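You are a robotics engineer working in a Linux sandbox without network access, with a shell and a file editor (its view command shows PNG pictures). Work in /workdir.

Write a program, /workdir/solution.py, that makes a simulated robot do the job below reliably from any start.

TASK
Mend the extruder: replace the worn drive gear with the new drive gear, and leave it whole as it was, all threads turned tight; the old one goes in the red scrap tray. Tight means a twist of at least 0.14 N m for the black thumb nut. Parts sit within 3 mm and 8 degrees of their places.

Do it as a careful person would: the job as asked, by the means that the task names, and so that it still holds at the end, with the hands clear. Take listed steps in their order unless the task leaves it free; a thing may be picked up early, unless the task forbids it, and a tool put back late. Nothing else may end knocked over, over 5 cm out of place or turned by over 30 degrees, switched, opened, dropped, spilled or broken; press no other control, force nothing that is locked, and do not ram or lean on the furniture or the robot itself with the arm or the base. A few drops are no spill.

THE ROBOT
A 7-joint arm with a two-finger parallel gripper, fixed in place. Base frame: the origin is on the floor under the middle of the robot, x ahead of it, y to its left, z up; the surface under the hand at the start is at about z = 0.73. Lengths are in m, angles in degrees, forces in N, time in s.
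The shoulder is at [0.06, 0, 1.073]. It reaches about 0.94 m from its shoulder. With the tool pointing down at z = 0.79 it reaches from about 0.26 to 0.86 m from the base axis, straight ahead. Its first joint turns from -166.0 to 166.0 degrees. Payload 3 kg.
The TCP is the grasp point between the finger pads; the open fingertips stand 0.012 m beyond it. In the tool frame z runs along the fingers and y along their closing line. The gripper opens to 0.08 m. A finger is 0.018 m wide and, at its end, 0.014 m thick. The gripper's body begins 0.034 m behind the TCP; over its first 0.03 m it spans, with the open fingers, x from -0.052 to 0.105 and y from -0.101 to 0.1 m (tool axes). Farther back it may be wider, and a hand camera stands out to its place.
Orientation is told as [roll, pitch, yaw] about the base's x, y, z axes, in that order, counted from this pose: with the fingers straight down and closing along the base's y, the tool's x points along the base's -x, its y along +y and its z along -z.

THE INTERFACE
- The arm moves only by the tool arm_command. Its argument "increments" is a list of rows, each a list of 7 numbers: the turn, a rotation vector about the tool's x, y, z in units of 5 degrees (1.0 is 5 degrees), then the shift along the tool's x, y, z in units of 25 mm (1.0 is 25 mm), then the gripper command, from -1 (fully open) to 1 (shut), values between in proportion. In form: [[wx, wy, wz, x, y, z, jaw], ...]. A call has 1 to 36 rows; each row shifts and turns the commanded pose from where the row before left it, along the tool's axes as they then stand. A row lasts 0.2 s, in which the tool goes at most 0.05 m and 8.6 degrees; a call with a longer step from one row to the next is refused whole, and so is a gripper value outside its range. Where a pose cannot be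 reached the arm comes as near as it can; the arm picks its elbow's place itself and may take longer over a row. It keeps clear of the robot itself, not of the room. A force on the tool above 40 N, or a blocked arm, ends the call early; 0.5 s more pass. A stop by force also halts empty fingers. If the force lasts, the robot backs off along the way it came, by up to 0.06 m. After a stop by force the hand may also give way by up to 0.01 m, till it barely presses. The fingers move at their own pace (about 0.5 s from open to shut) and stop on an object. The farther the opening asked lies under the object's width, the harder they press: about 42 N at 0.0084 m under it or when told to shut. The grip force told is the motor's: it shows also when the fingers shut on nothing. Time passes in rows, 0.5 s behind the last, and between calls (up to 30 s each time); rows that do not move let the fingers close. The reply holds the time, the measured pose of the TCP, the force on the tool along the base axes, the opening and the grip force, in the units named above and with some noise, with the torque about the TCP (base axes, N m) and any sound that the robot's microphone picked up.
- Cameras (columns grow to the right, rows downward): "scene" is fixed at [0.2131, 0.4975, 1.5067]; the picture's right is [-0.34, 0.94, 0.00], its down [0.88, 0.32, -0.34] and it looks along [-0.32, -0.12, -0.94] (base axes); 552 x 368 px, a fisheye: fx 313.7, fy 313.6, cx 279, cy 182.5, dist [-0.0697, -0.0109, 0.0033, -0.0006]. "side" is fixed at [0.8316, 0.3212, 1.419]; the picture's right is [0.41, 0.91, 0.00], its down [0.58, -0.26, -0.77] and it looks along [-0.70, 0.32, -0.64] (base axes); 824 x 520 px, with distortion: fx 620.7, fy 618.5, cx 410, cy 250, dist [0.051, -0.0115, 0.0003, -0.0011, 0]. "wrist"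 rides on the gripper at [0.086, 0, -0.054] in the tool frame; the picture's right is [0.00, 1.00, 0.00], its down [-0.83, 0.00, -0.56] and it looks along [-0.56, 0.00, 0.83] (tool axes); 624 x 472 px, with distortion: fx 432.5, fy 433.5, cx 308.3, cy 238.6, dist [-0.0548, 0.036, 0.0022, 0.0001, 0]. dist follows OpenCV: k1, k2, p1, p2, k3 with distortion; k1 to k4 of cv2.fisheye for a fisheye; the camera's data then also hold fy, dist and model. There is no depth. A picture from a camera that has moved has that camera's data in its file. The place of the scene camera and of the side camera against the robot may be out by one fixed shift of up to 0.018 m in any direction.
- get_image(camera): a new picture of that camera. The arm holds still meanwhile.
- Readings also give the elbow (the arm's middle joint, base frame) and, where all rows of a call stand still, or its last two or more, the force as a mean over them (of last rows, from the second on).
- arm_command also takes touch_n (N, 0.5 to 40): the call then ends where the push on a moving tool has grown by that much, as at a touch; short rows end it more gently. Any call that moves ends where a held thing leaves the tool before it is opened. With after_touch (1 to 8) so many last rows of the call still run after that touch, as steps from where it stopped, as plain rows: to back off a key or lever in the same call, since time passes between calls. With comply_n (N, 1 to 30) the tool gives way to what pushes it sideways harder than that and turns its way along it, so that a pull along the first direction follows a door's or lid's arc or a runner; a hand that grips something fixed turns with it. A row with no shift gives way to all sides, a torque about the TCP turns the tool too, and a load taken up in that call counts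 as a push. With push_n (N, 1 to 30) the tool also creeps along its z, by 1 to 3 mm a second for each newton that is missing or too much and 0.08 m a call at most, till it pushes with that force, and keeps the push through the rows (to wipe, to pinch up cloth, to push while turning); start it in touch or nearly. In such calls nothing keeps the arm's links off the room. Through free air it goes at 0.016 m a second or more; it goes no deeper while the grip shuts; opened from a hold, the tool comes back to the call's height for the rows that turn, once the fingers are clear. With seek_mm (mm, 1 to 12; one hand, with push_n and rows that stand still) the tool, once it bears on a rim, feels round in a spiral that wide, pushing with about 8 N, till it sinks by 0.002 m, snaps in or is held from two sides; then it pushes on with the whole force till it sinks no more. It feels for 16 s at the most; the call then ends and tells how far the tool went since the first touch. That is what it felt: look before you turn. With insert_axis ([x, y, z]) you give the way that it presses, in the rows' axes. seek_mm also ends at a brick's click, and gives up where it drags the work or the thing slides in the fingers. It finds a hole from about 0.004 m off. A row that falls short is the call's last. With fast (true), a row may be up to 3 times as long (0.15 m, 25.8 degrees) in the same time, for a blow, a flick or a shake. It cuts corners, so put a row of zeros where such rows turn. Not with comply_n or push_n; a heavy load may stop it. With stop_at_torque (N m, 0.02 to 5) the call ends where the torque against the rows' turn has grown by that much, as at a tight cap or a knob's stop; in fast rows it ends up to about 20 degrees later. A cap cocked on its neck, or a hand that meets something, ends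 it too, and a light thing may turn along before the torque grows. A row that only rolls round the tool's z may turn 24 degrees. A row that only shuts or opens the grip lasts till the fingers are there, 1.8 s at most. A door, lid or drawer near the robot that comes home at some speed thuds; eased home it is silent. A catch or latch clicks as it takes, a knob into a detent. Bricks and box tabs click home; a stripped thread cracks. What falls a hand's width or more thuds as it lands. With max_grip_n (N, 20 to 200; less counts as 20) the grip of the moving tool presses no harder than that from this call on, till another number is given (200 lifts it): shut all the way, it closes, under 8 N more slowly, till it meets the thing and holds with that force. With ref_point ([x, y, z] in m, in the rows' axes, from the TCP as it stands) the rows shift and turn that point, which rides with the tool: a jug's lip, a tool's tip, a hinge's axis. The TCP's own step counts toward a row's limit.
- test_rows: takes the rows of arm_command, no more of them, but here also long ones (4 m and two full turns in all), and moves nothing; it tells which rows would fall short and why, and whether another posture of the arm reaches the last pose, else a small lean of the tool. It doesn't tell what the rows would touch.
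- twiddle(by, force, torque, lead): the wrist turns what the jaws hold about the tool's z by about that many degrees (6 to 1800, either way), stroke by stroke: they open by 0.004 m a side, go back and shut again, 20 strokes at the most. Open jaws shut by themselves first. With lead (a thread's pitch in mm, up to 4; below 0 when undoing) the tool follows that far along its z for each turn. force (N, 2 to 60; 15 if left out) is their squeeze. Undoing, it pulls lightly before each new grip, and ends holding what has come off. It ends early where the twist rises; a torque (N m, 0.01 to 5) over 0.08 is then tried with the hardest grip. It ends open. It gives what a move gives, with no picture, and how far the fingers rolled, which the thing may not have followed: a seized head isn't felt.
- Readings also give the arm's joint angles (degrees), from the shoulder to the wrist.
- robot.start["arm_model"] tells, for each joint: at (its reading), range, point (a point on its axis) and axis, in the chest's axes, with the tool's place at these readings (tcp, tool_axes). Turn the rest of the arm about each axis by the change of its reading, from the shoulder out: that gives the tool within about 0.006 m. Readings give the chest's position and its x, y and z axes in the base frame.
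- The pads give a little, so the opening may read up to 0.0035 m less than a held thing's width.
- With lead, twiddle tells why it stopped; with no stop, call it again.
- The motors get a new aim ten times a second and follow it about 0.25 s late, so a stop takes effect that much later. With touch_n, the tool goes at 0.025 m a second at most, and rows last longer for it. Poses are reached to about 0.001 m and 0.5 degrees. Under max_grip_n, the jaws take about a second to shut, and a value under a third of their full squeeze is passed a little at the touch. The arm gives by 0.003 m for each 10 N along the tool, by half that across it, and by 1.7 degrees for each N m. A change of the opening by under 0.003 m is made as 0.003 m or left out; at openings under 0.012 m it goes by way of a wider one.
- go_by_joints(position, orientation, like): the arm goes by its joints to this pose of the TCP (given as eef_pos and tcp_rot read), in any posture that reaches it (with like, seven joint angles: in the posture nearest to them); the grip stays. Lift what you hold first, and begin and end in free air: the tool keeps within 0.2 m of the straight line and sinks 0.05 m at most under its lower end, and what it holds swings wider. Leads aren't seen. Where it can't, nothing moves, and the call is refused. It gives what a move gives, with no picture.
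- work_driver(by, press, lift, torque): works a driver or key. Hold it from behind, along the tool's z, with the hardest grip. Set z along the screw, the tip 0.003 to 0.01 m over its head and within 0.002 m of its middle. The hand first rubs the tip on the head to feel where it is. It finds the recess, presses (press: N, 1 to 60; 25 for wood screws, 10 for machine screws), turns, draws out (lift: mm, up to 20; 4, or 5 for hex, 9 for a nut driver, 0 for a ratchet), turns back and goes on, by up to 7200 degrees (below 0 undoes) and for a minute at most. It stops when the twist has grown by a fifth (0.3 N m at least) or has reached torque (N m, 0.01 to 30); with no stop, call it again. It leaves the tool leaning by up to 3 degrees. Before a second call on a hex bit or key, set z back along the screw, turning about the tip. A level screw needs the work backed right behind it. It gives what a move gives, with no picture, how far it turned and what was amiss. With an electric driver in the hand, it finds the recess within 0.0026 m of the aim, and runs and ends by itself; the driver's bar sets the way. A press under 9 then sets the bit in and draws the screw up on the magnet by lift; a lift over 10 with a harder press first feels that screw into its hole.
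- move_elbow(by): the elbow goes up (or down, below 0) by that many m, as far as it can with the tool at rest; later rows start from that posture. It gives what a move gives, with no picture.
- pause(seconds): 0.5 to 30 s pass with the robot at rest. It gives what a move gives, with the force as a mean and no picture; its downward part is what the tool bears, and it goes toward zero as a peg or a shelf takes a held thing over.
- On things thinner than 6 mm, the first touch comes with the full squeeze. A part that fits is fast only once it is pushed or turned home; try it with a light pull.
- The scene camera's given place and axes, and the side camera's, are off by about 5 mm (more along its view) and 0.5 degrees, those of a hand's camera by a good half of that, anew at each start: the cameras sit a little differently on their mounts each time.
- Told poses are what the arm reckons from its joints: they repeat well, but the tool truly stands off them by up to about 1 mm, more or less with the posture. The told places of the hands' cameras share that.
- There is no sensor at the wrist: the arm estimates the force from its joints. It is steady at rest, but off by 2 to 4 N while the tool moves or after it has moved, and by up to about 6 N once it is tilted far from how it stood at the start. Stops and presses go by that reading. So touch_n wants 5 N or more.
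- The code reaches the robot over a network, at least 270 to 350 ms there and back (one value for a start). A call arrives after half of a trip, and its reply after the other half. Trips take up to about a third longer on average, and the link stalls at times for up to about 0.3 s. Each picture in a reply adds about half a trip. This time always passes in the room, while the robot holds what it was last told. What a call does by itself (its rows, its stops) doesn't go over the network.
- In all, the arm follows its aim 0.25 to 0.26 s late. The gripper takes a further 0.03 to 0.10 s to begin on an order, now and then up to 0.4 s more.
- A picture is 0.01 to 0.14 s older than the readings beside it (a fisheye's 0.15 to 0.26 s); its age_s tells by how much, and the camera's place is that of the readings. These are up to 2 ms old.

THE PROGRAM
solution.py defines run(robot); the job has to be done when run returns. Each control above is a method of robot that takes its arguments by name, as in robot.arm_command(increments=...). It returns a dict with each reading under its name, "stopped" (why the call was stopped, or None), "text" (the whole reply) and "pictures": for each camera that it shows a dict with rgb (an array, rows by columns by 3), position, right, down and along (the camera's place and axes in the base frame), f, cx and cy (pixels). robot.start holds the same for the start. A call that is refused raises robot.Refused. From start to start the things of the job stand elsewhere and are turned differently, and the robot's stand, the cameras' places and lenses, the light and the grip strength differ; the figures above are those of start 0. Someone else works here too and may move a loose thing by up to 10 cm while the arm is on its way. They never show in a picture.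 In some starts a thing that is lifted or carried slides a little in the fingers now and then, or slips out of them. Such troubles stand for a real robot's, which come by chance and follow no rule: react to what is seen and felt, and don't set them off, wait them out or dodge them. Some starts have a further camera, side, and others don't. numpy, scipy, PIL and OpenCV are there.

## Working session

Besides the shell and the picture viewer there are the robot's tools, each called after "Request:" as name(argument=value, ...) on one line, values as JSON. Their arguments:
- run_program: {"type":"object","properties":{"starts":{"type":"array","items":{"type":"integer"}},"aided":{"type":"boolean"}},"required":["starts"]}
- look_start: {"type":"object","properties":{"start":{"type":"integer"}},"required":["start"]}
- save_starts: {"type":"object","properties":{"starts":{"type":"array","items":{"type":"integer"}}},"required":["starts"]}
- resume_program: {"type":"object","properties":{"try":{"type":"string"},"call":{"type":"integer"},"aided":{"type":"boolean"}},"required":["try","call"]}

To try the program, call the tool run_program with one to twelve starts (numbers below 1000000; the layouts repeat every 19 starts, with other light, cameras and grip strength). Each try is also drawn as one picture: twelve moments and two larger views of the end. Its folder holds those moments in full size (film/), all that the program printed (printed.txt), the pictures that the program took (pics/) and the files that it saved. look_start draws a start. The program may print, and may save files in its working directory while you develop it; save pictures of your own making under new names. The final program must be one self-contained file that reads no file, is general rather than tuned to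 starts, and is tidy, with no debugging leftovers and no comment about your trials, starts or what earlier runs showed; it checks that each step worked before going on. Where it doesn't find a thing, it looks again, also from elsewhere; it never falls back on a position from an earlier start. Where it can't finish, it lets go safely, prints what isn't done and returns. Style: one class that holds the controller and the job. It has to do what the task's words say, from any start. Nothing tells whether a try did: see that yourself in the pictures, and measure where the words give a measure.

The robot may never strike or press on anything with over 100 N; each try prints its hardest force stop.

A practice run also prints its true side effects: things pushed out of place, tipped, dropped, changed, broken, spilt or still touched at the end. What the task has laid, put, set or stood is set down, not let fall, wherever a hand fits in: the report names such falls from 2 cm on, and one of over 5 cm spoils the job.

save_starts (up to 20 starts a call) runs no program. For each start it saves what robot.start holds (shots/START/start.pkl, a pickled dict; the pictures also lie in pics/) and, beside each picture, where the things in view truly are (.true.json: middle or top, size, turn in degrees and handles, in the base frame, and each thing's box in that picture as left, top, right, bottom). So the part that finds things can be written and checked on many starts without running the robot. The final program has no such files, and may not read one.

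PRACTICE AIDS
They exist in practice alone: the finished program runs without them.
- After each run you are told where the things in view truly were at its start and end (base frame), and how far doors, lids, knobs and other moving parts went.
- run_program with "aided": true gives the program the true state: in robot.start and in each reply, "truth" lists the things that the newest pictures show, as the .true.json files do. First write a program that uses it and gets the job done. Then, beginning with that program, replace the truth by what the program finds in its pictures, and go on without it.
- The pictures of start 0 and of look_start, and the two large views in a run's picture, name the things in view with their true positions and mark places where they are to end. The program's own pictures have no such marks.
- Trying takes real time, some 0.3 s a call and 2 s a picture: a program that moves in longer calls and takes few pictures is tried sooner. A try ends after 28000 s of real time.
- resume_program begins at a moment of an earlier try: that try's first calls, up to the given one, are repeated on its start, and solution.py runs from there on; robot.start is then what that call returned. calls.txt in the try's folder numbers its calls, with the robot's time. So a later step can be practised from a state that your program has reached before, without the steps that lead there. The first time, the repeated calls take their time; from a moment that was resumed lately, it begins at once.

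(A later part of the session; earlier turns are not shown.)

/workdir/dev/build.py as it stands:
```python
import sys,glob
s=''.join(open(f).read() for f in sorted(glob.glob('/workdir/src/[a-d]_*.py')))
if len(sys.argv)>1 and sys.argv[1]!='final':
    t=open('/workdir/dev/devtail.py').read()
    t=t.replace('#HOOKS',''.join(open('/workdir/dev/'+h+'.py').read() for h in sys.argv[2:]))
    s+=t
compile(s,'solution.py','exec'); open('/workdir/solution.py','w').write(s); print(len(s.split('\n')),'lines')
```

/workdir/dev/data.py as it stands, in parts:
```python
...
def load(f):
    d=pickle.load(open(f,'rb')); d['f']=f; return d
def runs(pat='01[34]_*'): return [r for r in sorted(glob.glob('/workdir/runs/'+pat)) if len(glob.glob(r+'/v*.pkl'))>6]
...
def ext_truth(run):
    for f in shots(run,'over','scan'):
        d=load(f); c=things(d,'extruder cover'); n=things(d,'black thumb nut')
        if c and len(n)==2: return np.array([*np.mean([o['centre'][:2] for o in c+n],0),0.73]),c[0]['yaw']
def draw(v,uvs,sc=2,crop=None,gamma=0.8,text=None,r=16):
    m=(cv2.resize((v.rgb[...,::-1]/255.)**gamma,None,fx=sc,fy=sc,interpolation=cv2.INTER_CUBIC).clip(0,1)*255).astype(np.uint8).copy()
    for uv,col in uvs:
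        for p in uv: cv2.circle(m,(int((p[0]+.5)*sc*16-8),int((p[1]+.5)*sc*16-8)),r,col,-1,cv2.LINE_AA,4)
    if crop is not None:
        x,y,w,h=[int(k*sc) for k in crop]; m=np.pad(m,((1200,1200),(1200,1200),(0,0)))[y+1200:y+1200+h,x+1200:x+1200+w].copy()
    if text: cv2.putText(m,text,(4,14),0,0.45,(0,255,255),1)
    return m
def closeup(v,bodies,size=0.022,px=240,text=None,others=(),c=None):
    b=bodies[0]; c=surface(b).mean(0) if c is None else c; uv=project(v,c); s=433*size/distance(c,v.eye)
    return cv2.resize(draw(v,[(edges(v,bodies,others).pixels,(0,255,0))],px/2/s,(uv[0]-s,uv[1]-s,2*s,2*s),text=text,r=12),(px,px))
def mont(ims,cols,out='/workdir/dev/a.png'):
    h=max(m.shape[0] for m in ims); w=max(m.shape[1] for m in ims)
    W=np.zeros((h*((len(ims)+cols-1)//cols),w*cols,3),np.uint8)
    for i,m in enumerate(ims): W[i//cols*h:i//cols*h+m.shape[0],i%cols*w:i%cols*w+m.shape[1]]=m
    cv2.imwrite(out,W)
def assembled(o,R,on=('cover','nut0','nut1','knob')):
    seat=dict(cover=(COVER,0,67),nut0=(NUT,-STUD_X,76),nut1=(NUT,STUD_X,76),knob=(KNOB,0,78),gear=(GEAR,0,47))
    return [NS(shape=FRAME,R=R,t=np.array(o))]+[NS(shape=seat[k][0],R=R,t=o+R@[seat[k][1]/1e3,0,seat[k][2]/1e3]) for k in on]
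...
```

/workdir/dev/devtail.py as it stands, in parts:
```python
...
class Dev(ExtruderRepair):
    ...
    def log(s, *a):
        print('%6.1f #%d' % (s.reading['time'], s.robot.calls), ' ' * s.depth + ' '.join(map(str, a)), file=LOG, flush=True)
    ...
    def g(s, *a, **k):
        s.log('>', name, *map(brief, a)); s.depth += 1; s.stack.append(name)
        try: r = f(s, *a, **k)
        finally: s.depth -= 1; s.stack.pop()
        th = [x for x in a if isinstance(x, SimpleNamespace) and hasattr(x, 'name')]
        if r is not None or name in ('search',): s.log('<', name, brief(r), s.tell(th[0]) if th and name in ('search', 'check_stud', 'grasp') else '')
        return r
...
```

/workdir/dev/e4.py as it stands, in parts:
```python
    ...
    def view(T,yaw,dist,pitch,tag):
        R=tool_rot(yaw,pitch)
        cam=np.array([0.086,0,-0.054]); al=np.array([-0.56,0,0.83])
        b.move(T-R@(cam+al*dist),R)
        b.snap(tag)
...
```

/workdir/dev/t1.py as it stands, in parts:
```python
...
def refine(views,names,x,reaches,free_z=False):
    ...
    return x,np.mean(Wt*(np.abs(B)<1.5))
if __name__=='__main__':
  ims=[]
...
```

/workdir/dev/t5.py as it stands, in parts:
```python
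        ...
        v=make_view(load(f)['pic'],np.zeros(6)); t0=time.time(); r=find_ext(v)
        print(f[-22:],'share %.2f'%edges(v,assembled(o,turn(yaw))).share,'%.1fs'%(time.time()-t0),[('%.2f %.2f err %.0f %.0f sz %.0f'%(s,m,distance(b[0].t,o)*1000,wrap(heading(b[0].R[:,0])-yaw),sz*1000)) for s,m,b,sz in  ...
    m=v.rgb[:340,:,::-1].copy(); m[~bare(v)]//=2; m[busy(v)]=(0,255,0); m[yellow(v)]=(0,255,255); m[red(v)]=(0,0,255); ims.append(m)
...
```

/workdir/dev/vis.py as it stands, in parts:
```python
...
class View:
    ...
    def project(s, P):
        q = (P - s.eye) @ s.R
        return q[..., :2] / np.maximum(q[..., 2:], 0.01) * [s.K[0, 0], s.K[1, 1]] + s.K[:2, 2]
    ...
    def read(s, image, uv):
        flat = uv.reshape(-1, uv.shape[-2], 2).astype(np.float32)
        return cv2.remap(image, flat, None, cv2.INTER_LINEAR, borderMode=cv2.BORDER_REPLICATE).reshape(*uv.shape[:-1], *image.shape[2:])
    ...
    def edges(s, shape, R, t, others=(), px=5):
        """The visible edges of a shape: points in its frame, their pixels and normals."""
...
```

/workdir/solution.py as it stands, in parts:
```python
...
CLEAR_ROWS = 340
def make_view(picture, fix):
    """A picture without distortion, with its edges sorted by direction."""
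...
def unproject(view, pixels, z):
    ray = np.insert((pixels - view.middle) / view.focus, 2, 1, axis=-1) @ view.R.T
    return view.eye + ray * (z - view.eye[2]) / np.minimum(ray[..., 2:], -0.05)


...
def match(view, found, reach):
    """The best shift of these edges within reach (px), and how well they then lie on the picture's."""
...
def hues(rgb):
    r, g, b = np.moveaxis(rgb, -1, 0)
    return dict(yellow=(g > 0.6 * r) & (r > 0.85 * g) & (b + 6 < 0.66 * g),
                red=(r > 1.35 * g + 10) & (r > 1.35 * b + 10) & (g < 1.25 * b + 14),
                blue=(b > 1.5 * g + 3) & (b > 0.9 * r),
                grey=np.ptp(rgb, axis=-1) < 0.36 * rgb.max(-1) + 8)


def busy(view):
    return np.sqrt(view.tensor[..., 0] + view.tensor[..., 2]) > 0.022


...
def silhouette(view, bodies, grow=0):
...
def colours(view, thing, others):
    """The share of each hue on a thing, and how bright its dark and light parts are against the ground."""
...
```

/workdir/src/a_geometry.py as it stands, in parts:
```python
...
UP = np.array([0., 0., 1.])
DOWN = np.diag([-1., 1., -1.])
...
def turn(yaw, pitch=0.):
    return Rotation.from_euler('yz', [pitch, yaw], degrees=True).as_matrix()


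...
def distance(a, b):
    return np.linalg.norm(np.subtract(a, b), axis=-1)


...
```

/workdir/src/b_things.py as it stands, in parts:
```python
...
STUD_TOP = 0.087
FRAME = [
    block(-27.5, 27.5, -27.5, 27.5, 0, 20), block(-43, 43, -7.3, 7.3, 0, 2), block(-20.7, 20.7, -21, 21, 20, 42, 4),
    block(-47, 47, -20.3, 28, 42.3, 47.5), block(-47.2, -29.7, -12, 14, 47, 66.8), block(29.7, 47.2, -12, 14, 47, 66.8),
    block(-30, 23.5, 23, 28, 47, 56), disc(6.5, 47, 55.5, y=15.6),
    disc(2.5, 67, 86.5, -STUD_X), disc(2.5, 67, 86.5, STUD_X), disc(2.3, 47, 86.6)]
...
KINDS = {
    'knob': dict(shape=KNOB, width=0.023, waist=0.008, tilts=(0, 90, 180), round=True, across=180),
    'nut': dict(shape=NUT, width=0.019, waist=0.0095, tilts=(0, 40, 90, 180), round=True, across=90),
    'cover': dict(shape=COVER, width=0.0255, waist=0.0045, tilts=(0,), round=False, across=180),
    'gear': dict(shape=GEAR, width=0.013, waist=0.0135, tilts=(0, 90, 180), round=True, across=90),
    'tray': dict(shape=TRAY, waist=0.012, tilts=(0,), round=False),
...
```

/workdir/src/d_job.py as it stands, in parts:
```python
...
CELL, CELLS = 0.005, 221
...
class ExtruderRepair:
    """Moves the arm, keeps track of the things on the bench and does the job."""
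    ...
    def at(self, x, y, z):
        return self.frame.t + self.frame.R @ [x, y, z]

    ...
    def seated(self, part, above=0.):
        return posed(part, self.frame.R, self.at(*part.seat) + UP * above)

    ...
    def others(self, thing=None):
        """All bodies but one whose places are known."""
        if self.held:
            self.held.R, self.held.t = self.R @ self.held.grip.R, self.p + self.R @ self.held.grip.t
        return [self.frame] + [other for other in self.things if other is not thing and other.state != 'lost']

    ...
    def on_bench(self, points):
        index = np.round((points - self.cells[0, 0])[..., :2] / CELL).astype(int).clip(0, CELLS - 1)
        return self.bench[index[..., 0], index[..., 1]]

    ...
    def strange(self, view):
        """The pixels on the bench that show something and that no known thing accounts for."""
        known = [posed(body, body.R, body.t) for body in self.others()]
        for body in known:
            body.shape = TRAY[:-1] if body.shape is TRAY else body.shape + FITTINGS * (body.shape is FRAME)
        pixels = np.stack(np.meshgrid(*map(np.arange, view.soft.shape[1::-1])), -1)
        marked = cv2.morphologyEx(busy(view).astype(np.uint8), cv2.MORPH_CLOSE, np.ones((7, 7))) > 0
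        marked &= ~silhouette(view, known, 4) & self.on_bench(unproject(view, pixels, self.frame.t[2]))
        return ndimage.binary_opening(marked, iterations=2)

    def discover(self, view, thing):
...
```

View /workdir/runs/015_start0/film.png

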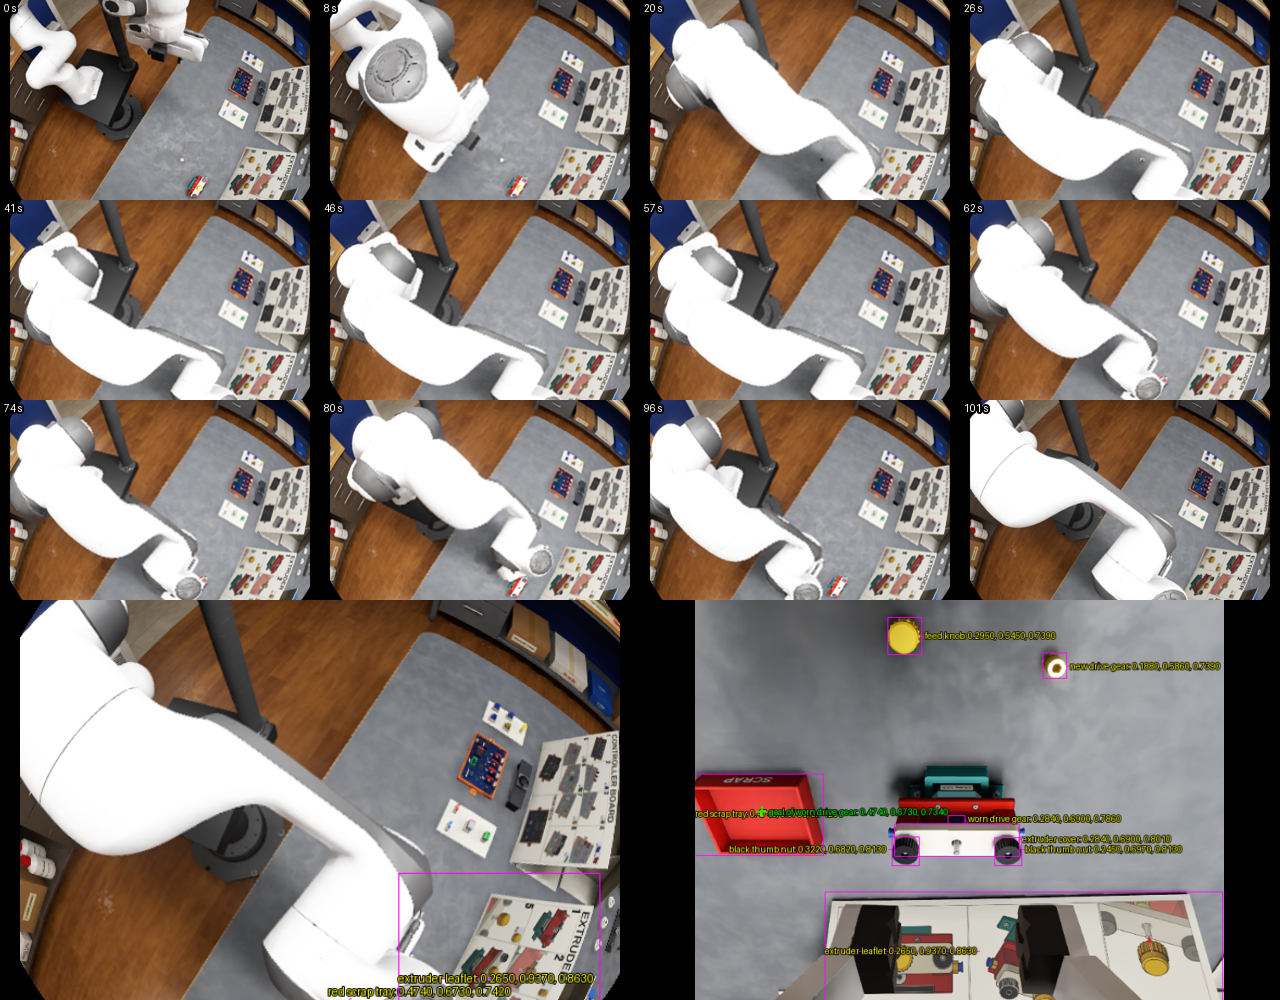

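```bash
cd /workdir && cat > dev/rep.py <<'EOF'
# replay helper: rebuild the controller's state from a saved picture
import pickle,glob,numpy as np,cv2,os,time,sys
for _f in sorted(glob.glob('/workdir/src/[a-d]_*.py')): exec(compile(open(_f).read(),_f,'exec'))
exec('\n'.join(open('/workdir/dev/data.py').read().split('\n')[2:]))
def revive(f):
    d=load(f); j=ExtruderRepair.__new__(ExtruderRepair); st=dict(d['state'])
    bench=np.unpackbits(st.pop('bench'))[:CELLS*CELLS].reshape(CELLS,CELLS)>0; o=st.pop('origin')
    vars(j).update(st); j.bench=bench; j.bare=bench.copy()
    for th in j.things: th.shape=KINDS[th.kind]['shape']
    j.frame.shape=FRAME
    j.cells=None if o is None else o+np.stack(np.meshgrid(np.arange(CELLS)*CELL,np.arange(CELLS)*CELL,[0],indexing='ij'),-1)[:,:,0]
    j.reading=dict(eef_pos=d['p'],tcp_rot=Rotation.from_matrix(d['R']@DOWN).as_euler('xyz',degrees=True),time=0)
    if o is not None:
        beyond = ndimage.distance_transform_edt(~j.bench)[::2, ::2] * CELL
        j.surroundings=(j.cells[::2, ::2] + UP * np.minimum(0.01 + 1.45 * beyond, 0.27)[..., None])[(beyond > 0) & (beyond < 0.19)]
    return j,make_view(d['pic'],j.fix),d
def overlay(j,v,d,sc=1,strange=True):
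    uv=[(edges(v,[b],[o for o in j.others() if o is not b]).pixels,(0,255,0)) for b in j.others()]
    m=draw(v,uv,sc,text=os.path.basename(d['f'])[:-4],r=12)
    if strange and j.cells is not None:
        s=np.zeros(v.rgb.shape[:2],np.uint8); s[:CLEAR_ROWS]=j.strange(v); s=cv2.resize(s,m.shape[1::-1])
        m[s>0]=m[s>0]*0.5+np.array([127,0,127])
    return m
if __name__=='__main__':
    mont([overlay(*revive(f),sc=float(sys.argv[2])) for f in sys.argv[3:]],int(sys.argv[1]))
EOF
export OMP_NUM_THREADS=1; python dev/rep.py 2 1 runs/015_start0/v00[89]*.pkl runs/015_start0/v01[01]*.pkl
```

```text
(no output)
```

View /workdir/dev/a.png

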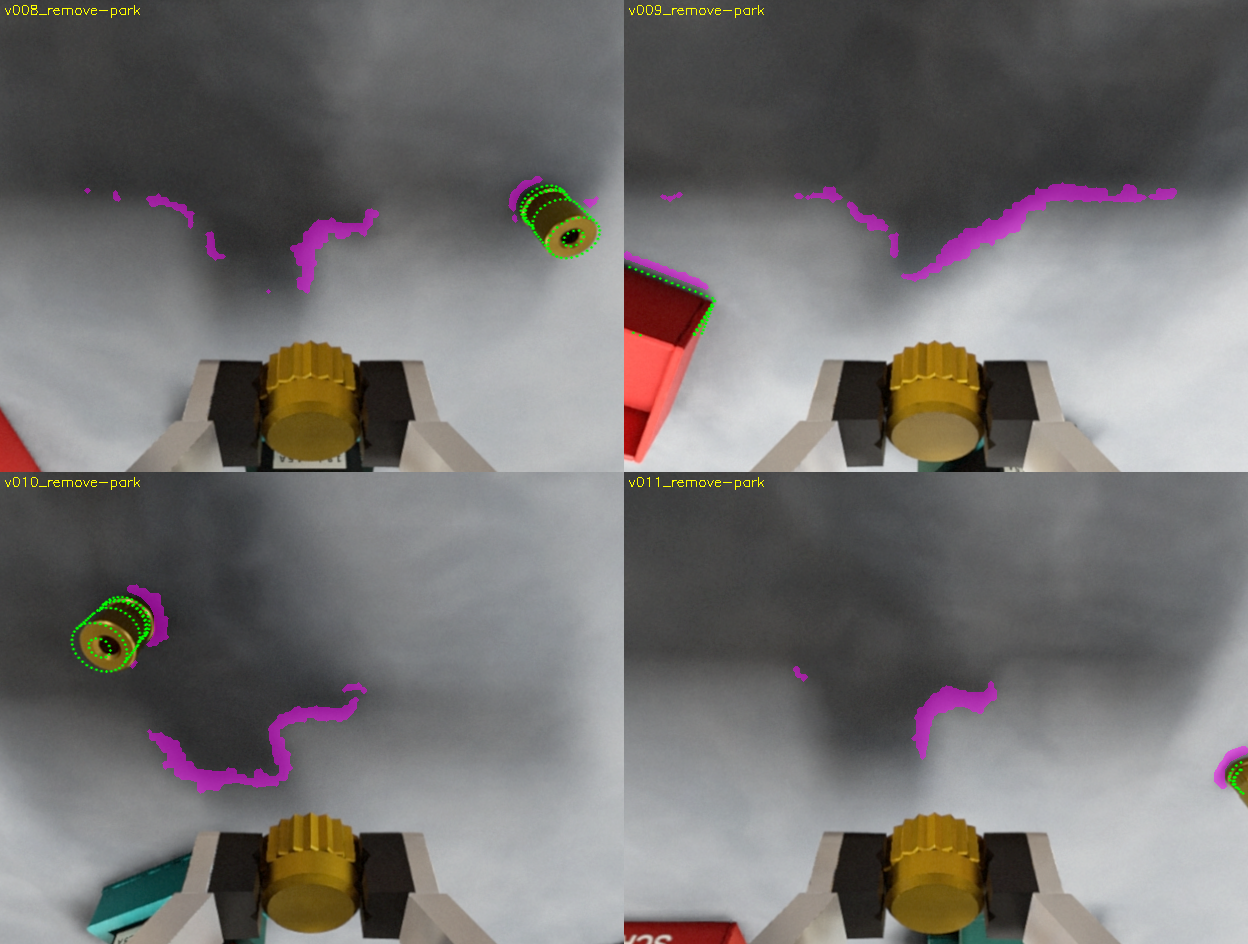

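```bash
cd /workdir && cat > dev/t7.py <<'EOF'
exec(open('/workdir/dev/data.py').read())
def crisp(v):
    tone=np.log(v.soft+30); hp=tone-cv2.GaussianBlur(tone,(0,0),2.5)
    return np.sqrt((hp**2).mean(2))
sh=[];pt={}
for run in runs():
    fs=sorted(glob.glob(run+'/v*.pkl'))
    o,yaw=ext_truth(run)
    for f in fs[::2]:
        d=load(f); v=make_view(d['pic'],np.zeros(6)); g=np.sqrt(v.tensor[...,0]+v.tensor[...,2]); c=crisp(v)
        px=np.stack(np.meshgrid(np.arange(624),np.arange(340)),-1); P=unproject(v,px,0.73); L=(P-o)@turn(yaw)
        free=(np.abs(L[...,0])<0.15)&(L[...,1]<-0.06)&(L[...,1]>-0.2); free[:8]=free[-8:]=0; free[:,:8]=free[:,-8:]=0
        for t in d['truth']:
            if 'box' in t:
                l,tp,r,b=map(int,t['box']); 
                if 'leaflet' not in t['name']: free[max(tp-25,0):b+25,max(l-25,0):r+25]=0
                if 'centre' in t and t['centre'][2]<0.75 and l>5 and tp>5 and r<618 and b<335 and r-l>12:
                    pt.setdefault(t['name'],[]).append((np.sort(g[tp:b,l:r].ravel())[-30],np.sort(c[tp:b,l:r].ravel())[-30],f))
        free&=~silhouette(v,assembled(o,turn(yaw)),25)
        if free.sum()>3000: sh.append((np.sort(g[free])[-10],np.sort(c[free])[-10],f))
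print('shadow',len(sh),np.percentile([s[0] for s in sh],[50,90,97,100]).round(3),np.percentile([s[1] for s in sh],[50,90,97,100]).round(3))
for s in sorted(sh,key=lambda s:-s[1])[:6]: print(s)
for k,x in pt.items(): print(k,len(x),np.percentile([s[0] for s in x],[0,5,50]).round(3),np.percentile([s[1] for s in x],[0,5,50]).round(3),min(x,key=lambda s:s[1])[2])
EOF
export OMP_NUM_THREADS=1; python - <<'EOF'
import pickle,glob
d=pickle.load(open(sorted(glob.glob('/workdir/runs/015_start0/v008*'))[0],'rb')); print(d['truth'][:3])
EOF
python dev/t7.py
```

```text
[{'name': 'new drive gear', 'centre': [0.188, 0.586, 0.739], 'size': [0.014, 0.014, 0.019], 'yaw': -101.0, 'tilt': 0, 'foot_top_z': [0.73, 0.749]}, {'name': 'extruder cover', 'centre': [0.284, 0.69, 0.801], 'size': [0.096, 0.026, 0.009], 'yaw': -11.0, 'tilt': 0, 'foot_top_z': [0.797, 0.806]}, {'name': 'black thumb nut', 'centre': [0.245, 0.697, 0.813], 'size': [0.02, 0.02, 0.014], 'yaw': -11.0, 'tilt': 0, 'foot_top_z': [0.806, 0.82]}]
shadow 312 [0.292 0.455 0.529 0.627] [0.292 0.511 0.589 0.726]
(np.float32(0.5328026), np.float32(0.72644114), '/workdir/runs/014_start27/v034_near_new.pkl')
(np.float32(0.54129046), np.float32(0.68773127), '/workdir/runs/014_start21/v030_near_new.pkl')
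(np.float32(0.52942085), np.float32(0.65961915), '/workdir/runs/014_start21/v034_near_new.pkl')
(np.float32(0.6266061), np.float32(0.6543688), '/workdir/runs/013_start1/v022_left_cover.pkl')
(np.float32(0.61947113), np.float32(0.6294983), '/workdir/runs/013_start1/v032_find_cover.pkl')
(np.float32(0.47673833), np.float32(0.62089854), '/workdir/runs/014_start30/v022_left_cover.pkl')
```

```bash
cd /workdir && python - <<'EOF'
s=open('dev/t7.py').read()
s=s.replace("""            if 'box' in t:
                l,tp,r,b=map(int,t['box']); ""","""            if 'centre' in t and 'size' in t:
                cs=np.array([[a,b_,c_] for a in(-.5,.5) for b_ in(-.5,.5) for c_ in (-.5,.5)])*t['size']@turn(t['yaw']).T+t['centre']
                uv=project(v,cs).clip(-30,700); l,tp=uv.min(0).astype(int); r,b=uv.max(0).astype(int)""")
s=s.replace("free[max(tp-25,0):b+25,max(l-25,0):r+25]=0","free[max(tp-25,0):max(b+25,0),max(l-25,0):max(r+25,0)]=0")
open('dev/t7.py','w').write(s)
EOF
export OMP_NUM_THREADS=1; python dev/t7.py
```

```text
shadow 281 [0.021 0.032 0.037 0.42 ] [0.02  0.035 0.042 0.441]
(np.float32(0.42018595), np.float32(0.44087344), '/workdir/runs/014_start31/v000_scan.pkl')
(np.float32(0.37670776), np.float32(0.28962296), '/workdir/runs/014_start22/v000_scan.pkl')
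(np.float32(0.3517744), np.float32(0.25631976), '/workdir/runs/014_start37/v000_scan.pkl')
(np.float32(0.037131976), np.float32(0.049912203), '/workdir/runs/014_start22/v010_held_knob.pkl')
(np.float32(0.034870047), np.float32(0.04917707), '/workdir/runs/014_start22/v046_near_nut1.pkl')
(np.float32(0.038033225), np.float32(0.045684285), '/workdir/runs/014_start22/v028_carry_worn.pkl')
new drive gear 98 [0.09  0.238 0.372] [0.062 0.231 0.389] /workdir/runs/014_start37/v012_held_nut0.pkl
red scrap tray 32 [0.261 0.287 0.361] [0.218 0.278 0.366] /workdir/runs/014_start30/v026_carry_worn.pkl
feed knob 94 [0.171 0.179 0.226] [0.162 0.18  0.238] /workdir/runs/014_start37/v010_left_knob.pkl
black thumb nut 83 [0.184 0.235 0.335] [0.145 0.206 0.315] /workdir/runs/014_start37/v026_carry_worn.pkl
extruder cover 17 [0.424 0.427 0.467] [0.466 0.473 0.513] /workdir/runs/014_start31/v038_find_cover.pkl
worn drive gear 43 [0.131 0.157 0.268] [0.14  0.148 0.253] /workdir/runs/014_start29/v040_after_nut0.pkl
blue fuse 4 [0.17  0.179 0.238] [0.185 0.196 0.262] /workdir/runs/013_start4/v000_scan.pkl
red fuse 2 [0.194 0.197 0.215] [0.21  0.212 0.23 ] /workdir/runs/013_start4/v000_scan.pkl
fuse holder 2 [0.257 0.258 0.271] [0.237 0.241 0.277] /workdir/runs/013_start4/v000_scan.pkl
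green terminal plug 2 [0.174 0.175 0.186] [0.178 0.179 0.192] /workdir/runs/013_start4/v000_scan.pkl
```

```bash
cd /workdir && python - <<'EOF'
s=open('src/c_vision.py').read()
s=s.replace("""def busy(view):
    return np.sqrt(view.tensor[..., 0] + view.tensor[..., 2]) > 0.022
""","""def busy(view, contrast=0.022):
    return np.sqrt(view.tensor[..., 0] + view.tensor[..., 2]) > contrast
""")
s=s.replace("""                blue=(b > 1.5 * g + 3) & (b > 0.9 * r),
""","")
open('src/c_vision.py','w').write(s)
s=open('src/d_job.py').read()
s=s.replace("""        marked = cv2.morphologyEx(busy(view).astype(np.uint8), cv2.MORPH_CLOSE, np.ones((7, 7))) > 0
        marked &= ~silhouette(view, known, 4) & self.on_bench(unproject(view, pixels, self.frame.t[2]))
        return ndimage.binary_opening(marked, iterations=2)
""","""        unexplained = ~silhouette(view, known, 4) & self.on_bench(unproject(view, pixels, self.frame.t[2]))
        marked = cv2.morphologyEx(busy(view).astype(np.uint8), cv2.MORPH_CLOSE, np.ones((7, 7))) > 0
        # Shadows have soft edges, things have sharp ones.
        marked &= ndimage.binary_dilation(busy(view, 0.07) & unexplained, iterations=8) & unexplained
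        return ndimage.binary_opening(ndimage.binary_fill_holes(marked), iterations=2)
""")
open('src/d_job.py','w').write(s)
EOF
python dev/build.py dev
```

```text
1334 lines
```

Request:
run_program(starts=[0], aided=true)

```text
start 0: the program ran to its end; ended at 893 s after 466 calls; force stops 0; side effects: none; picture: runs/016_start0/film.png
truly, at the start (base frame, m): new drive gear middle [0.188, 0.586, 0.739], turned -101.0 degrees; extruder cover middle [0.284, 0.69, 0.801], turned -11.0 degrees; black thumb nut middle [0.245, 0.697, 0.813], turned -11.0 degrees; black thumb nut middle [0.322, 0.682, 0.813], turned -11.0 degrees; feed knob middle [0.284, 0.69, 0.817], turned -11.0 degrees; worn drive gear middle [0.284, 0.69, 0.786], turned -11.0 degrees; red scrap tray top [0.474, 0.673, 0.734], turned -11.0 degrees
truly, at the end (base frame, m): new drive gear middle [0.284, 0.689, 0.786], turned -101.0 degrees; extruder cover middle [0.283, 0.689, 0.801], turned -11.0 degrees; black thumb nut middle [0.245, 0.697, 0.813], turned 78.0 degrees; black thumb nut middle [0.322, 0.682, 0.813], turned -71.0 degrees; feed knob middle [0.284, 0.69, 0.817], turned -11.0 degrees; worn drive gear middle [0.473, 0.672, 0.743], turned -11.0 degrees; red scrap tray top [0.474, 0.673, 0.734], turned -11.0 degrees; red scrap tray middle [0.474, 0.673, 0.742], turned -11.0 degrees; extruder leaflet middle [0.265, 0.937, 0.863], turned -9.0 degrees; blue fuse middle [-0.083, 0.714, 0.749], turned -11.0 degrees
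433 GONE first thumb nut
783 GONE feed knob
Stopped, as the feed knob is nowhere to be seen. Not done: put on the feed knob.
time 893 calls 466 pictures 57 cpu 29
```

```bash
cd /workdir && cut -c1-230 runs/016_start0/log.txt | grep -v "touch_down\|picture" | sed -n 5,200p
```

```text
  42.4 #22  < feel_knob 0.8371 
  43.5 #23  found scrap tray loose [0.4726, 0.6719, 0.7416] tilt 0 yaw 169 | true err [-1.4, -1.1, -0.4] tilt 0 yaw -11.0
  43.5 #23  found new gear loose [0.1887, 0.586, 0.7389] tilt 0 yaw 0 | true err [0.7, -0.0, -0.1] tilt 0 yaw -101.0
  43.5 #23 > remove feed knob
  43.5 #23  > take_off feed knob
  48.4 #26   > grasp feed knob pose([0.2836, 0.6892, 0.8211] y169 p0)
  54.9 #31   < grasp True feed knob held [0.2836, 0.6892, 0.8158] tilt 0 yaw -11 | true err [-0.4, -0.8, -1.2] tilt 0 yaw -11.0
  54.9 #32      ~ ['heard: pop']  [0.2835, 0.6896, 0.843] F [-0.8, -0.2, -1.4] w 0.0231
  57.0 #32  < take_off True 
  57.0 #32  > park
  61.9 #35   > put pose([0.2644, 0.5917, 0.7432] y79 p0 room 0.0229) 0
  69.9 #40    track feed knob loose [0.2644, 0.5918, 0.7378] tilt 0 yaw -101 | true err [0.4, -0.2, -1.2] tilt 0 yaw -101.0
  69.9 #40 > remove first thumb nut
  69.9 #40  > take_off first thumb nut
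  76.5 #43   > grasp first thumb nut pose([0.2457, 0.6967, 0.8191] y5 p0)
  80.9 #46   < grasp True first thumb nut held [0.2456, 0.6967, 0.8123] tilt 0 yaw -11 | true err [0.6, -0.3, -0.7] tilt 0 yaw -11.0
  80.9 #46   > unscrew first thumb nut
 162.6 #87    > comes_free
 164.3 #88    < comes_free True 
 164.3 #88   < unscrew True 
 166.1 #89  < take_off True 
 166.1 #89  > park
 172.5 #92   > put pose([0.3467, 0.5953, 0.7427] y109 p0 room 0.0188) 0
 180.6 #97    track first thumb nut loose [0.3464, 0.5946, 0.7363] tilt 0 yaw 93 | true err [-0.6, -0.4, -0.7] tilt 0 yaw -145.0
 180.6 #97 > remove second thumb nut
 180.6 #97  > take_off second thumb nut
 188.5 #100   > grasp second thumb nut pose([0.3215, 0.6818, 0.8191] y-1 p0)
 195.1 #105   < grasp True second thumb nut held [0.3214, 0.6818, 0.8123] tilt 0 yaw -11 | true err [-0.6, -0.2, -0.7] tilt 0 yaw -11.0
 195.1 #105   > unscrew second thumb nut
 275.6 #146    > comes_free
 277.3 #147    < comes_free True 
 277.3 #147   < unscrew True 
 279.0 #148  < take_off True 
 279.0 #148  > park
 286.9 #151   > put pose([0.1737, 0.6494, 0.7433] y49 p0 room 0.0131) 0
 295.2 #156    track second thumb nut loose [0.1732, 0.6496, 0.7363] tilt 0 yaw 38 | true err [-0.8, -0.4, -0.7] tilt 0 yaw 160.0
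 295.2 #156 > remove cover
 295.2 #156  > take_off cover
 303.5 #159   > grasp cover pose([0.2836, 0.6892, 0.8101] y169 p0)
 308.2 #162   < grasp True cover held [0.2836, 0.6892, 0.8011] tilt 0 yaw -11 | true err [-0.4, 0.2, -0.9] tilt 0 yaw -11.0
 311.0 #163  < take_off True 
 311.0 #163  > park
 315.1 #166   > put pose([0.3471, 0.4931, 0.7428] y109 p0 room 0.0206) 0
 322.7 #171    track cover loose [0.3467, 0.4931, 0.7341] tilt 0 yaw -71 | true err [-0.3, -0.9, 0.1] tilt 0 yaw -71.0
 322.7 #171 > discard worn gear
 322.7 #171  > take_off worn gear
 328.6 #174   > grasp worn gear pose([0.2836, 0.6892, 0.7941] y79 p0)
 335.7 #179   < grasp True worn gear held [0.2836, 0.6892, 0.7859] tilt 0 yaw -11
 339.4 #180  < take_off True 
 339.4 #180  > scrap
 345.9 #186   > put pose([0.4726, 0.6718, 0.7509] y79 p0 room 0.0096) 0
 353.9 #191    track worn gear loose [0.4731, 0.672, 0.7429] tilt 0 yaw -12 | true err [0.1, 0.0, -0.1] tilt 0 yaw -11.0
 353.9 #191 > install new gear
 353.9 #191  > pick_up new gear
 353.9 #191   > plan_grip new gear
 353.9 #191   < plan_grip (pose([0.1874, 0.5868, 0.7471] y79 p0 room 0.0266), 0.0270) 
 359.5 #195   track new gear loose [0.1881, 0.5858, 0.7389] tilt 0 yaw 0 | true err [0.1, -0.2, -0.1] tilt 0 yaw -101.0
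 359.5 #195   > grasp new gear pose([0.1881, 0.5858, 0.7471] y79 p0)
 365.1 #198   < grasp True new gear held [0.1881, 0.5858, 0.7389] tilt 0 yaw 0 | true err [0.1, -1.2, -1.1] tilt 0 yaw -101.0
 367.0 #199  < pick_up True 
 367.0 #199  > mount
 377.6 #207      ~ [] stopped in row 3: it sank and bears again, or is held from two sides; the commanded pose is now the measured one [0.2836, 0.6883, 0.7942] F [-0.2, 0.7, 0.2] w 0.0132
 388.9 #209   > check_stud new gear
 391.2 #212   < check_stud -0.0010 new gear on [0.2836, 0.6892, 0.7849] tilt 0 yaw -11 | true err [-0.4, 0.2, -1.1] tilt 0 yaw -101.0
 391.2 #212  < mount True 
 391.2 #212 > install cover
 391.2 #212  > pick_up cover
 391.2 #212   > plan_grip cover
 391.2 #212   < plan_grip (pose([0.3467, 0.4931, 0.7431] y109 p0 room 0.0206), 0.0395) 
 397.2 #216   track cover loose [0.3468, 0.4932, 0.7341] tilt 0 yaw -71 | true err [-0.2, -0.8, 0.1] tilt 0 yaw -71.0
 397.2 #216   > grasp cover pose([0.3468, 0.4932, 0.7431] y109 p0)
 404.9 #221   < grasp True cover held [0.3468, 0.4932, 0.7341] tilt 0 yaw -71 | true err [-0.2, -0.8, -0.9] tilt 0 yaw -72.0
 406.8 #222  < pick_up True 
 406.8 #222  > mount
 422.8 #230   > check_stud cover
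 427.5 #233   < check_stud -0.0004 cover on [0.2835, 0.6892, 0.8007] tilt 0 yaw -11 | true err [0.5, 0.2, -0.3] tilt 0 yaw -11.0
 427.5 #233  < mount True 
 427.5 #233 > install first thumb nut
 427.5 #233  > pick_up first thumb nut
 427.5 #233   > plan_grip first thumb nut
 427.5 #233   < plan_grip (pose([0.3464, 0.5947, 0.7431] y79 p0 room 0.0124), 0.0330) 
 433.1 #237   track first thumb nut lost [0.3464, 0.5946, 0.7363] tilt 0 yaw 93 | true err [-40.6, -51.4, -0.7] tilt 0 yaw -145.0
 433.1 #237   GONE first thumb nut
 433.1 #237  < pick_up False 
 433.1 #237  > search first thumb nut
 437.3 #240   found first thumb nut loose [0.3929, 0.6546, 0.7363] tilt 0 yaw 0 | true err [-1.1, -0.4, -0.7] tilt 0 yaw -145.0
 437.3 #240  < search None first thumb nut loose [0.3929, 0.6546, 0.7363] tilt 0 yaw 0 | true err [-1.1, -0.4, -0.7] tilt 0 yaw -145.0
 437.3 #240  > pick_up first thumb nut
 437.3 #240   > plan_grip first thumb nut
 437.3 #240   < plan_grip (pose([0.3931, 0.6546, 0.7431] y9 p0 room 0.0109), 0.0330) 
 444.2 #244   track first thumb nut loose [0.3932, 0.6548, 0.7363] tilt 0 yaw 0 | true err [-0.8, -0.2, -0.7] tilt 0 yaw -145.0
 444.2 #244   > grasp first thumb nut pose([0.3933, 0.6548, 0.7431] y9 p0)
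 452.1 #249   < grasp True first thumb nut held [0.3932, 0.6548, 0.7363] tilt 0 yaw 0 | true err [0.2, -0.2, -0.7] tilt 0 yaw -145.0
 454.0 #250  < pick_up True 
 454.0 #250  > mount
 469.9 #256   > screw first thumb nut
 472.8 #257    > comes_free
 475.9 #259    < comes_free False 
 567.3 #305   < screw True 
 570.5 #307   > check_stud first thumb nut
 573.6 #309   < check_stud 0.0002 first thumb nut on [0.2454, 0.6968, 0.8125] tilt 0 yaw -11 | true err [0.4, -0.2, -0.5] tilt 0 yaw 78.0
 573.6 #309  < mount True 
 573.6 #309 > install second thumb nut
 573.6 #309  > pick_up second thumb nut
 573.6 #309   > plan_grip second thumb nut
 573.6 #309   < plan_grip (pose([0.1733, 0.6497, 0.7431] y79 p0 room 0.0120), 0.0330) 
 579.4 #313   track second thumb nut loose [0.1734, 0.6493, 0.7363] tilt 0 yaw 38 | true err [-0.6, -0.7, -0.7] tilt 0 yaw 160.0
 579.4 #313   > grasp second thumb nut pose([0.1735, 0.6493, 0.7431] y79 p0)
 584.9 #316   < grasp True second thumb nut held [0.1734, 0.6493, 0.7363] tilt 0 yaw 38 | true err [-0.6, -0.7, -0.7] tilt 0 yaw 160.0
 587.0 #317  < pick_up True 
 587.0 #317  > mount
 598.4 #321   > screw second thumb nut
 601.3 #322    > comes_free
 604.3 #324    < comes_free False 
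 694.7 #370   < screw True 
 697.8 #372   > check_stud second thumb nut
 701.1 #374   < check_stud -0.0005 second thumb nut on [0.3216, 0.6818, 0.8119] tilt 0 yaw -11 | true err [-0.4, -0.2, -1.1] tilt 0 yaw -71.0
 701.1 #374  < mount True 
 701.1 #374 > install feed knob
 701.1 #374  > pick_up feed knob
 701.1 #374   > plan_grip feed knob
 701.1 #374   < plan_grip (pose([0.2646, 0.5926, 0.7431] y79 p0 room 0.0271), 0.0370) 
 706.3 #378   track feed knob loose [0.2643, 0.5922, 0.7378] tilt 0 yaw -101 | true err [0.3, 0.2, -1.2] tilt 0 yaw -101.0
 706.3 #378   > grasp feed knob pose([0.2643, 0.5922, 0.7431] y79 p0)
 711.9 #381   < grasp True feed knob held [0.2643, 0.5922, 0.7378] tilt 0 yaw -101 | true err [0.3, 0.2, -1.2] tilt 0 yaw -101.0
 713.9 #382  < pick_up True 
 713.9 #382  > mount
 725.5 #389      ~ ['heard: snap'] stopped in row 3: it sank and bears again, or is held from two sides; the commanded pose is now the measured one [0.2835, 0.6894, 0.8214] F [0.1, -1.5, 1.0] w 0.0231
 734.1 #391   > check_stud feed knob
 737.6 #393  < mount False 
 737.6 #393  > search feed knob
 737.6 #393   > check_stud feed knob
 772.8 #412   found feed knob loose [0.2519, 0.6338, 0.7378] tilt 0 yaw 0 | true err [-32.1, -56.2, -79.2] tilt 0 yaw -11.0
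 772.8 #412  < search None feed knob loose [0.2519, 0.6338, 0.7378] tilt 0 yaw 0 | true err [-32.1, -56.2, -79.2] tilt 0 yaw -11.0
 772.8 #412  > pick_up feed knob
 772.8 #412   > plan_grip feed knob
 772.8 #412   < plan_grip (pose([0.2521, 0.6344, 0.7456] y79 p-20 room 0.0118), 0.0370) 
 782.9 #416   track feed knob lost [0.2519, 0.6338, 0.7378] tilt 0 yaw 0 | true err [-32.1, -56.2, -79.2] tilt 0 yaw -11.0
 782.9 #416   GONE feed knob
 782.9 #416  < pick_up False 
 782.9 #416  > search feed knob
 782.9 #416   > check_stud feed knob
 829.0 #439   > discover_on_extruder view feed knob
 835.1 #441   > discover_on_extruder view feed knob
 843.7 #443   > discover_on_extruder view feed knob
 886.7 #463 > withdraw
```

```bash
cd /workdir && export OMP_NUM_THREADS=1; ls runs/016_start0/*.pkl | sed -n 20,45p | xargs -n1 basename | tr '\n' ' '; python dev/rep.py 2 1 $(ls runs/016_start0/*mount-check_stud* | tail -3) $(ls runs/016_start0/*search.pkl | sed -n 7p)
```

```text
v019_install-pick_up.pkl v020_install-mount-check_stud.pkl v021_install-pick_up.pkl v022_install-mount-check_stud.pkl v023_install-pick_up.pkl v024_install-search.pkl v025_install-pick_up.pkl v026_install-mount-check_stud.pkl v027_install-pick_up.pkl v028_install-mount-check_stud.pkl v029_install-pick_up.pkl v030_install-mount-check_stud.pkl v031_install-search-check_stud.pkl v032_install-search.pkl v033_install-search.pkl v034_install-search.pkl v035_install-search.pkl v036_install-search.pkl v037_install-search.pkl v038_install-pick_up.pkl v039_install-search-check_stud.pkl v040_install-search.pkl v041_install-search.pkl v042_install-search.pkl v043_install-search.pkl v044_install-search.pkl 
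```

View /workdir/dev/a.png

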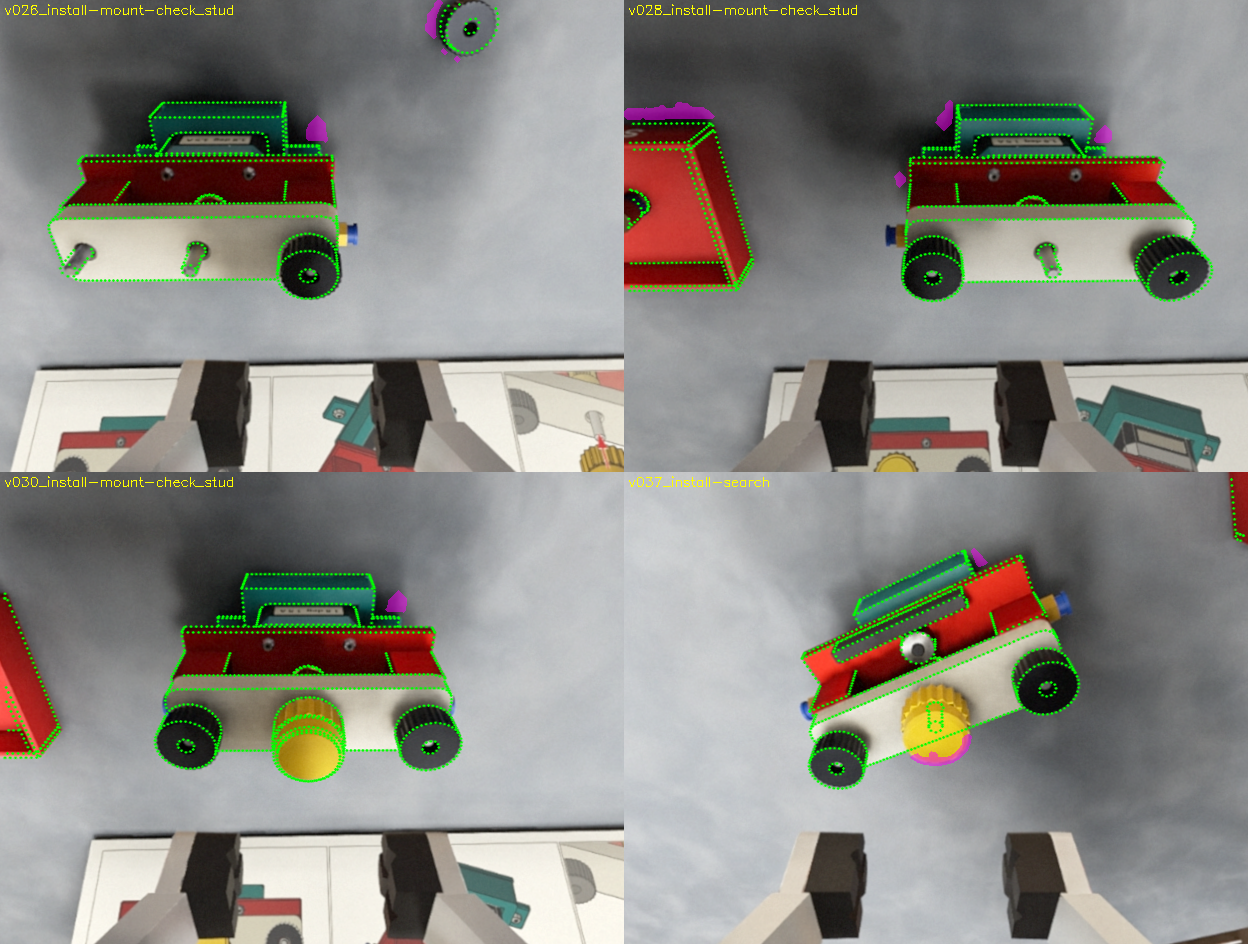

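```bash
cd /workdir && export OMP_NUM_THREADS=1; cat > dev/t8.py <<'EOF'
exec(open('/workdir/dev/rep.py').read().split("if __name__")[0])
ims=[]
for f in sys.argv[1:]:
    j,v,d=revive(f)
    for part in [j.knob,j.new,j.cover,*j.nuts]:
        if part.state not in ('on',) and part is not j.knob: continue
        if part is j.knob and distance(part.t[:2],j.frame.t[:2])>0.02: continue
        others=j.others(part)
        hs=np.arange(0, STUD_TOP - part.seat[2] + 0.001, 0.001)
        sc=[match(v, edges(v, [j.seated(part, z)], others), 2)[1] for z in hs]
        fo=j.seated(part,hs[np.argmax(sc)]); s=refine([v],[fo],others,(0.0003, 0.0003, 0.003,0,0,0),2)
        print(os.path.basename(f)[:5],part.name,np.round(sc[:12],2),'%.2f'%s,'h %.1f'%((fo.t[2]-j.at(*part.seat)[2])*1e3),'share %.2f'%edges(v,[fo],others).share,{k:round(float(x),2) for k,x in vars(colours(v,fo,others) or NS()).items()})
        ims.append(closeup(v,[fo],others=others,size=0.02,px=300))
mont(ims,4)
EOF
python dev/t8.py runs/016_start0/v020* runs/016_start0/v030*
```

```text
v020_ new gear [0.76 0.74 0.72 0.69 0.62 0.59 0.59 0.6  0.58 0.56 0.52 0.48] 0.67 h -1.0 share 0.74 {'dark': 0.28, 'bright': 1.12, 'yellow': 0.36, 'red': 0.45, 'grey': 0.0}
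v030_ feed knob [0.59 0.59 0.56 0.46 0.37 0.32 0.28 0.25 0.2  0.19] 0.44 h -0.5 share 1.00 {'dark': 0.75, 'bright': 1.23, 'yellow': 0.99, 'red': 0.0, 'grey': 0.0}
v030_ new gear [0.8  0.75 0.78 0.81 0.61 0.35 0.23 0.   0.   0.   0.   0.  ] 0.00 h 4.5 share 0.05 {}
v030_ cover [0.73 0.71 0.56 0.27 0.21 0.21 0.27 0.36 0.33 0.35 0.35 0.31] 0.67 h -0.6 share 0.63 {'dark': 1.04, 'bright': 2.0, 'yellow': 0.0, 'red': 0.0, 'grey': 1.0}
v030_ first thumb nut [0.84 0.84 0.79 0.57 0.36 0.32 0.28 0.27 0.26 0.26 0.27 0.26] 0.73 h 0.1 share 1.00 {'dark': 0.09, 'bright': 0.31, 'yellow': 0.0, 'red': 0.0, 'grey': 1.0}
v030_ second thumb nut [0.77 0.77 0.73 0.52 0.39 0.31 0.28 0.29 0.27 0.25 0.21 0.21] 0.63 h -0.5 share 1.00 {'dark': 0.06, 'bright': 0.15, 'yellow': 0.0, 'red': 0.0, 'grey': 1.0}
```

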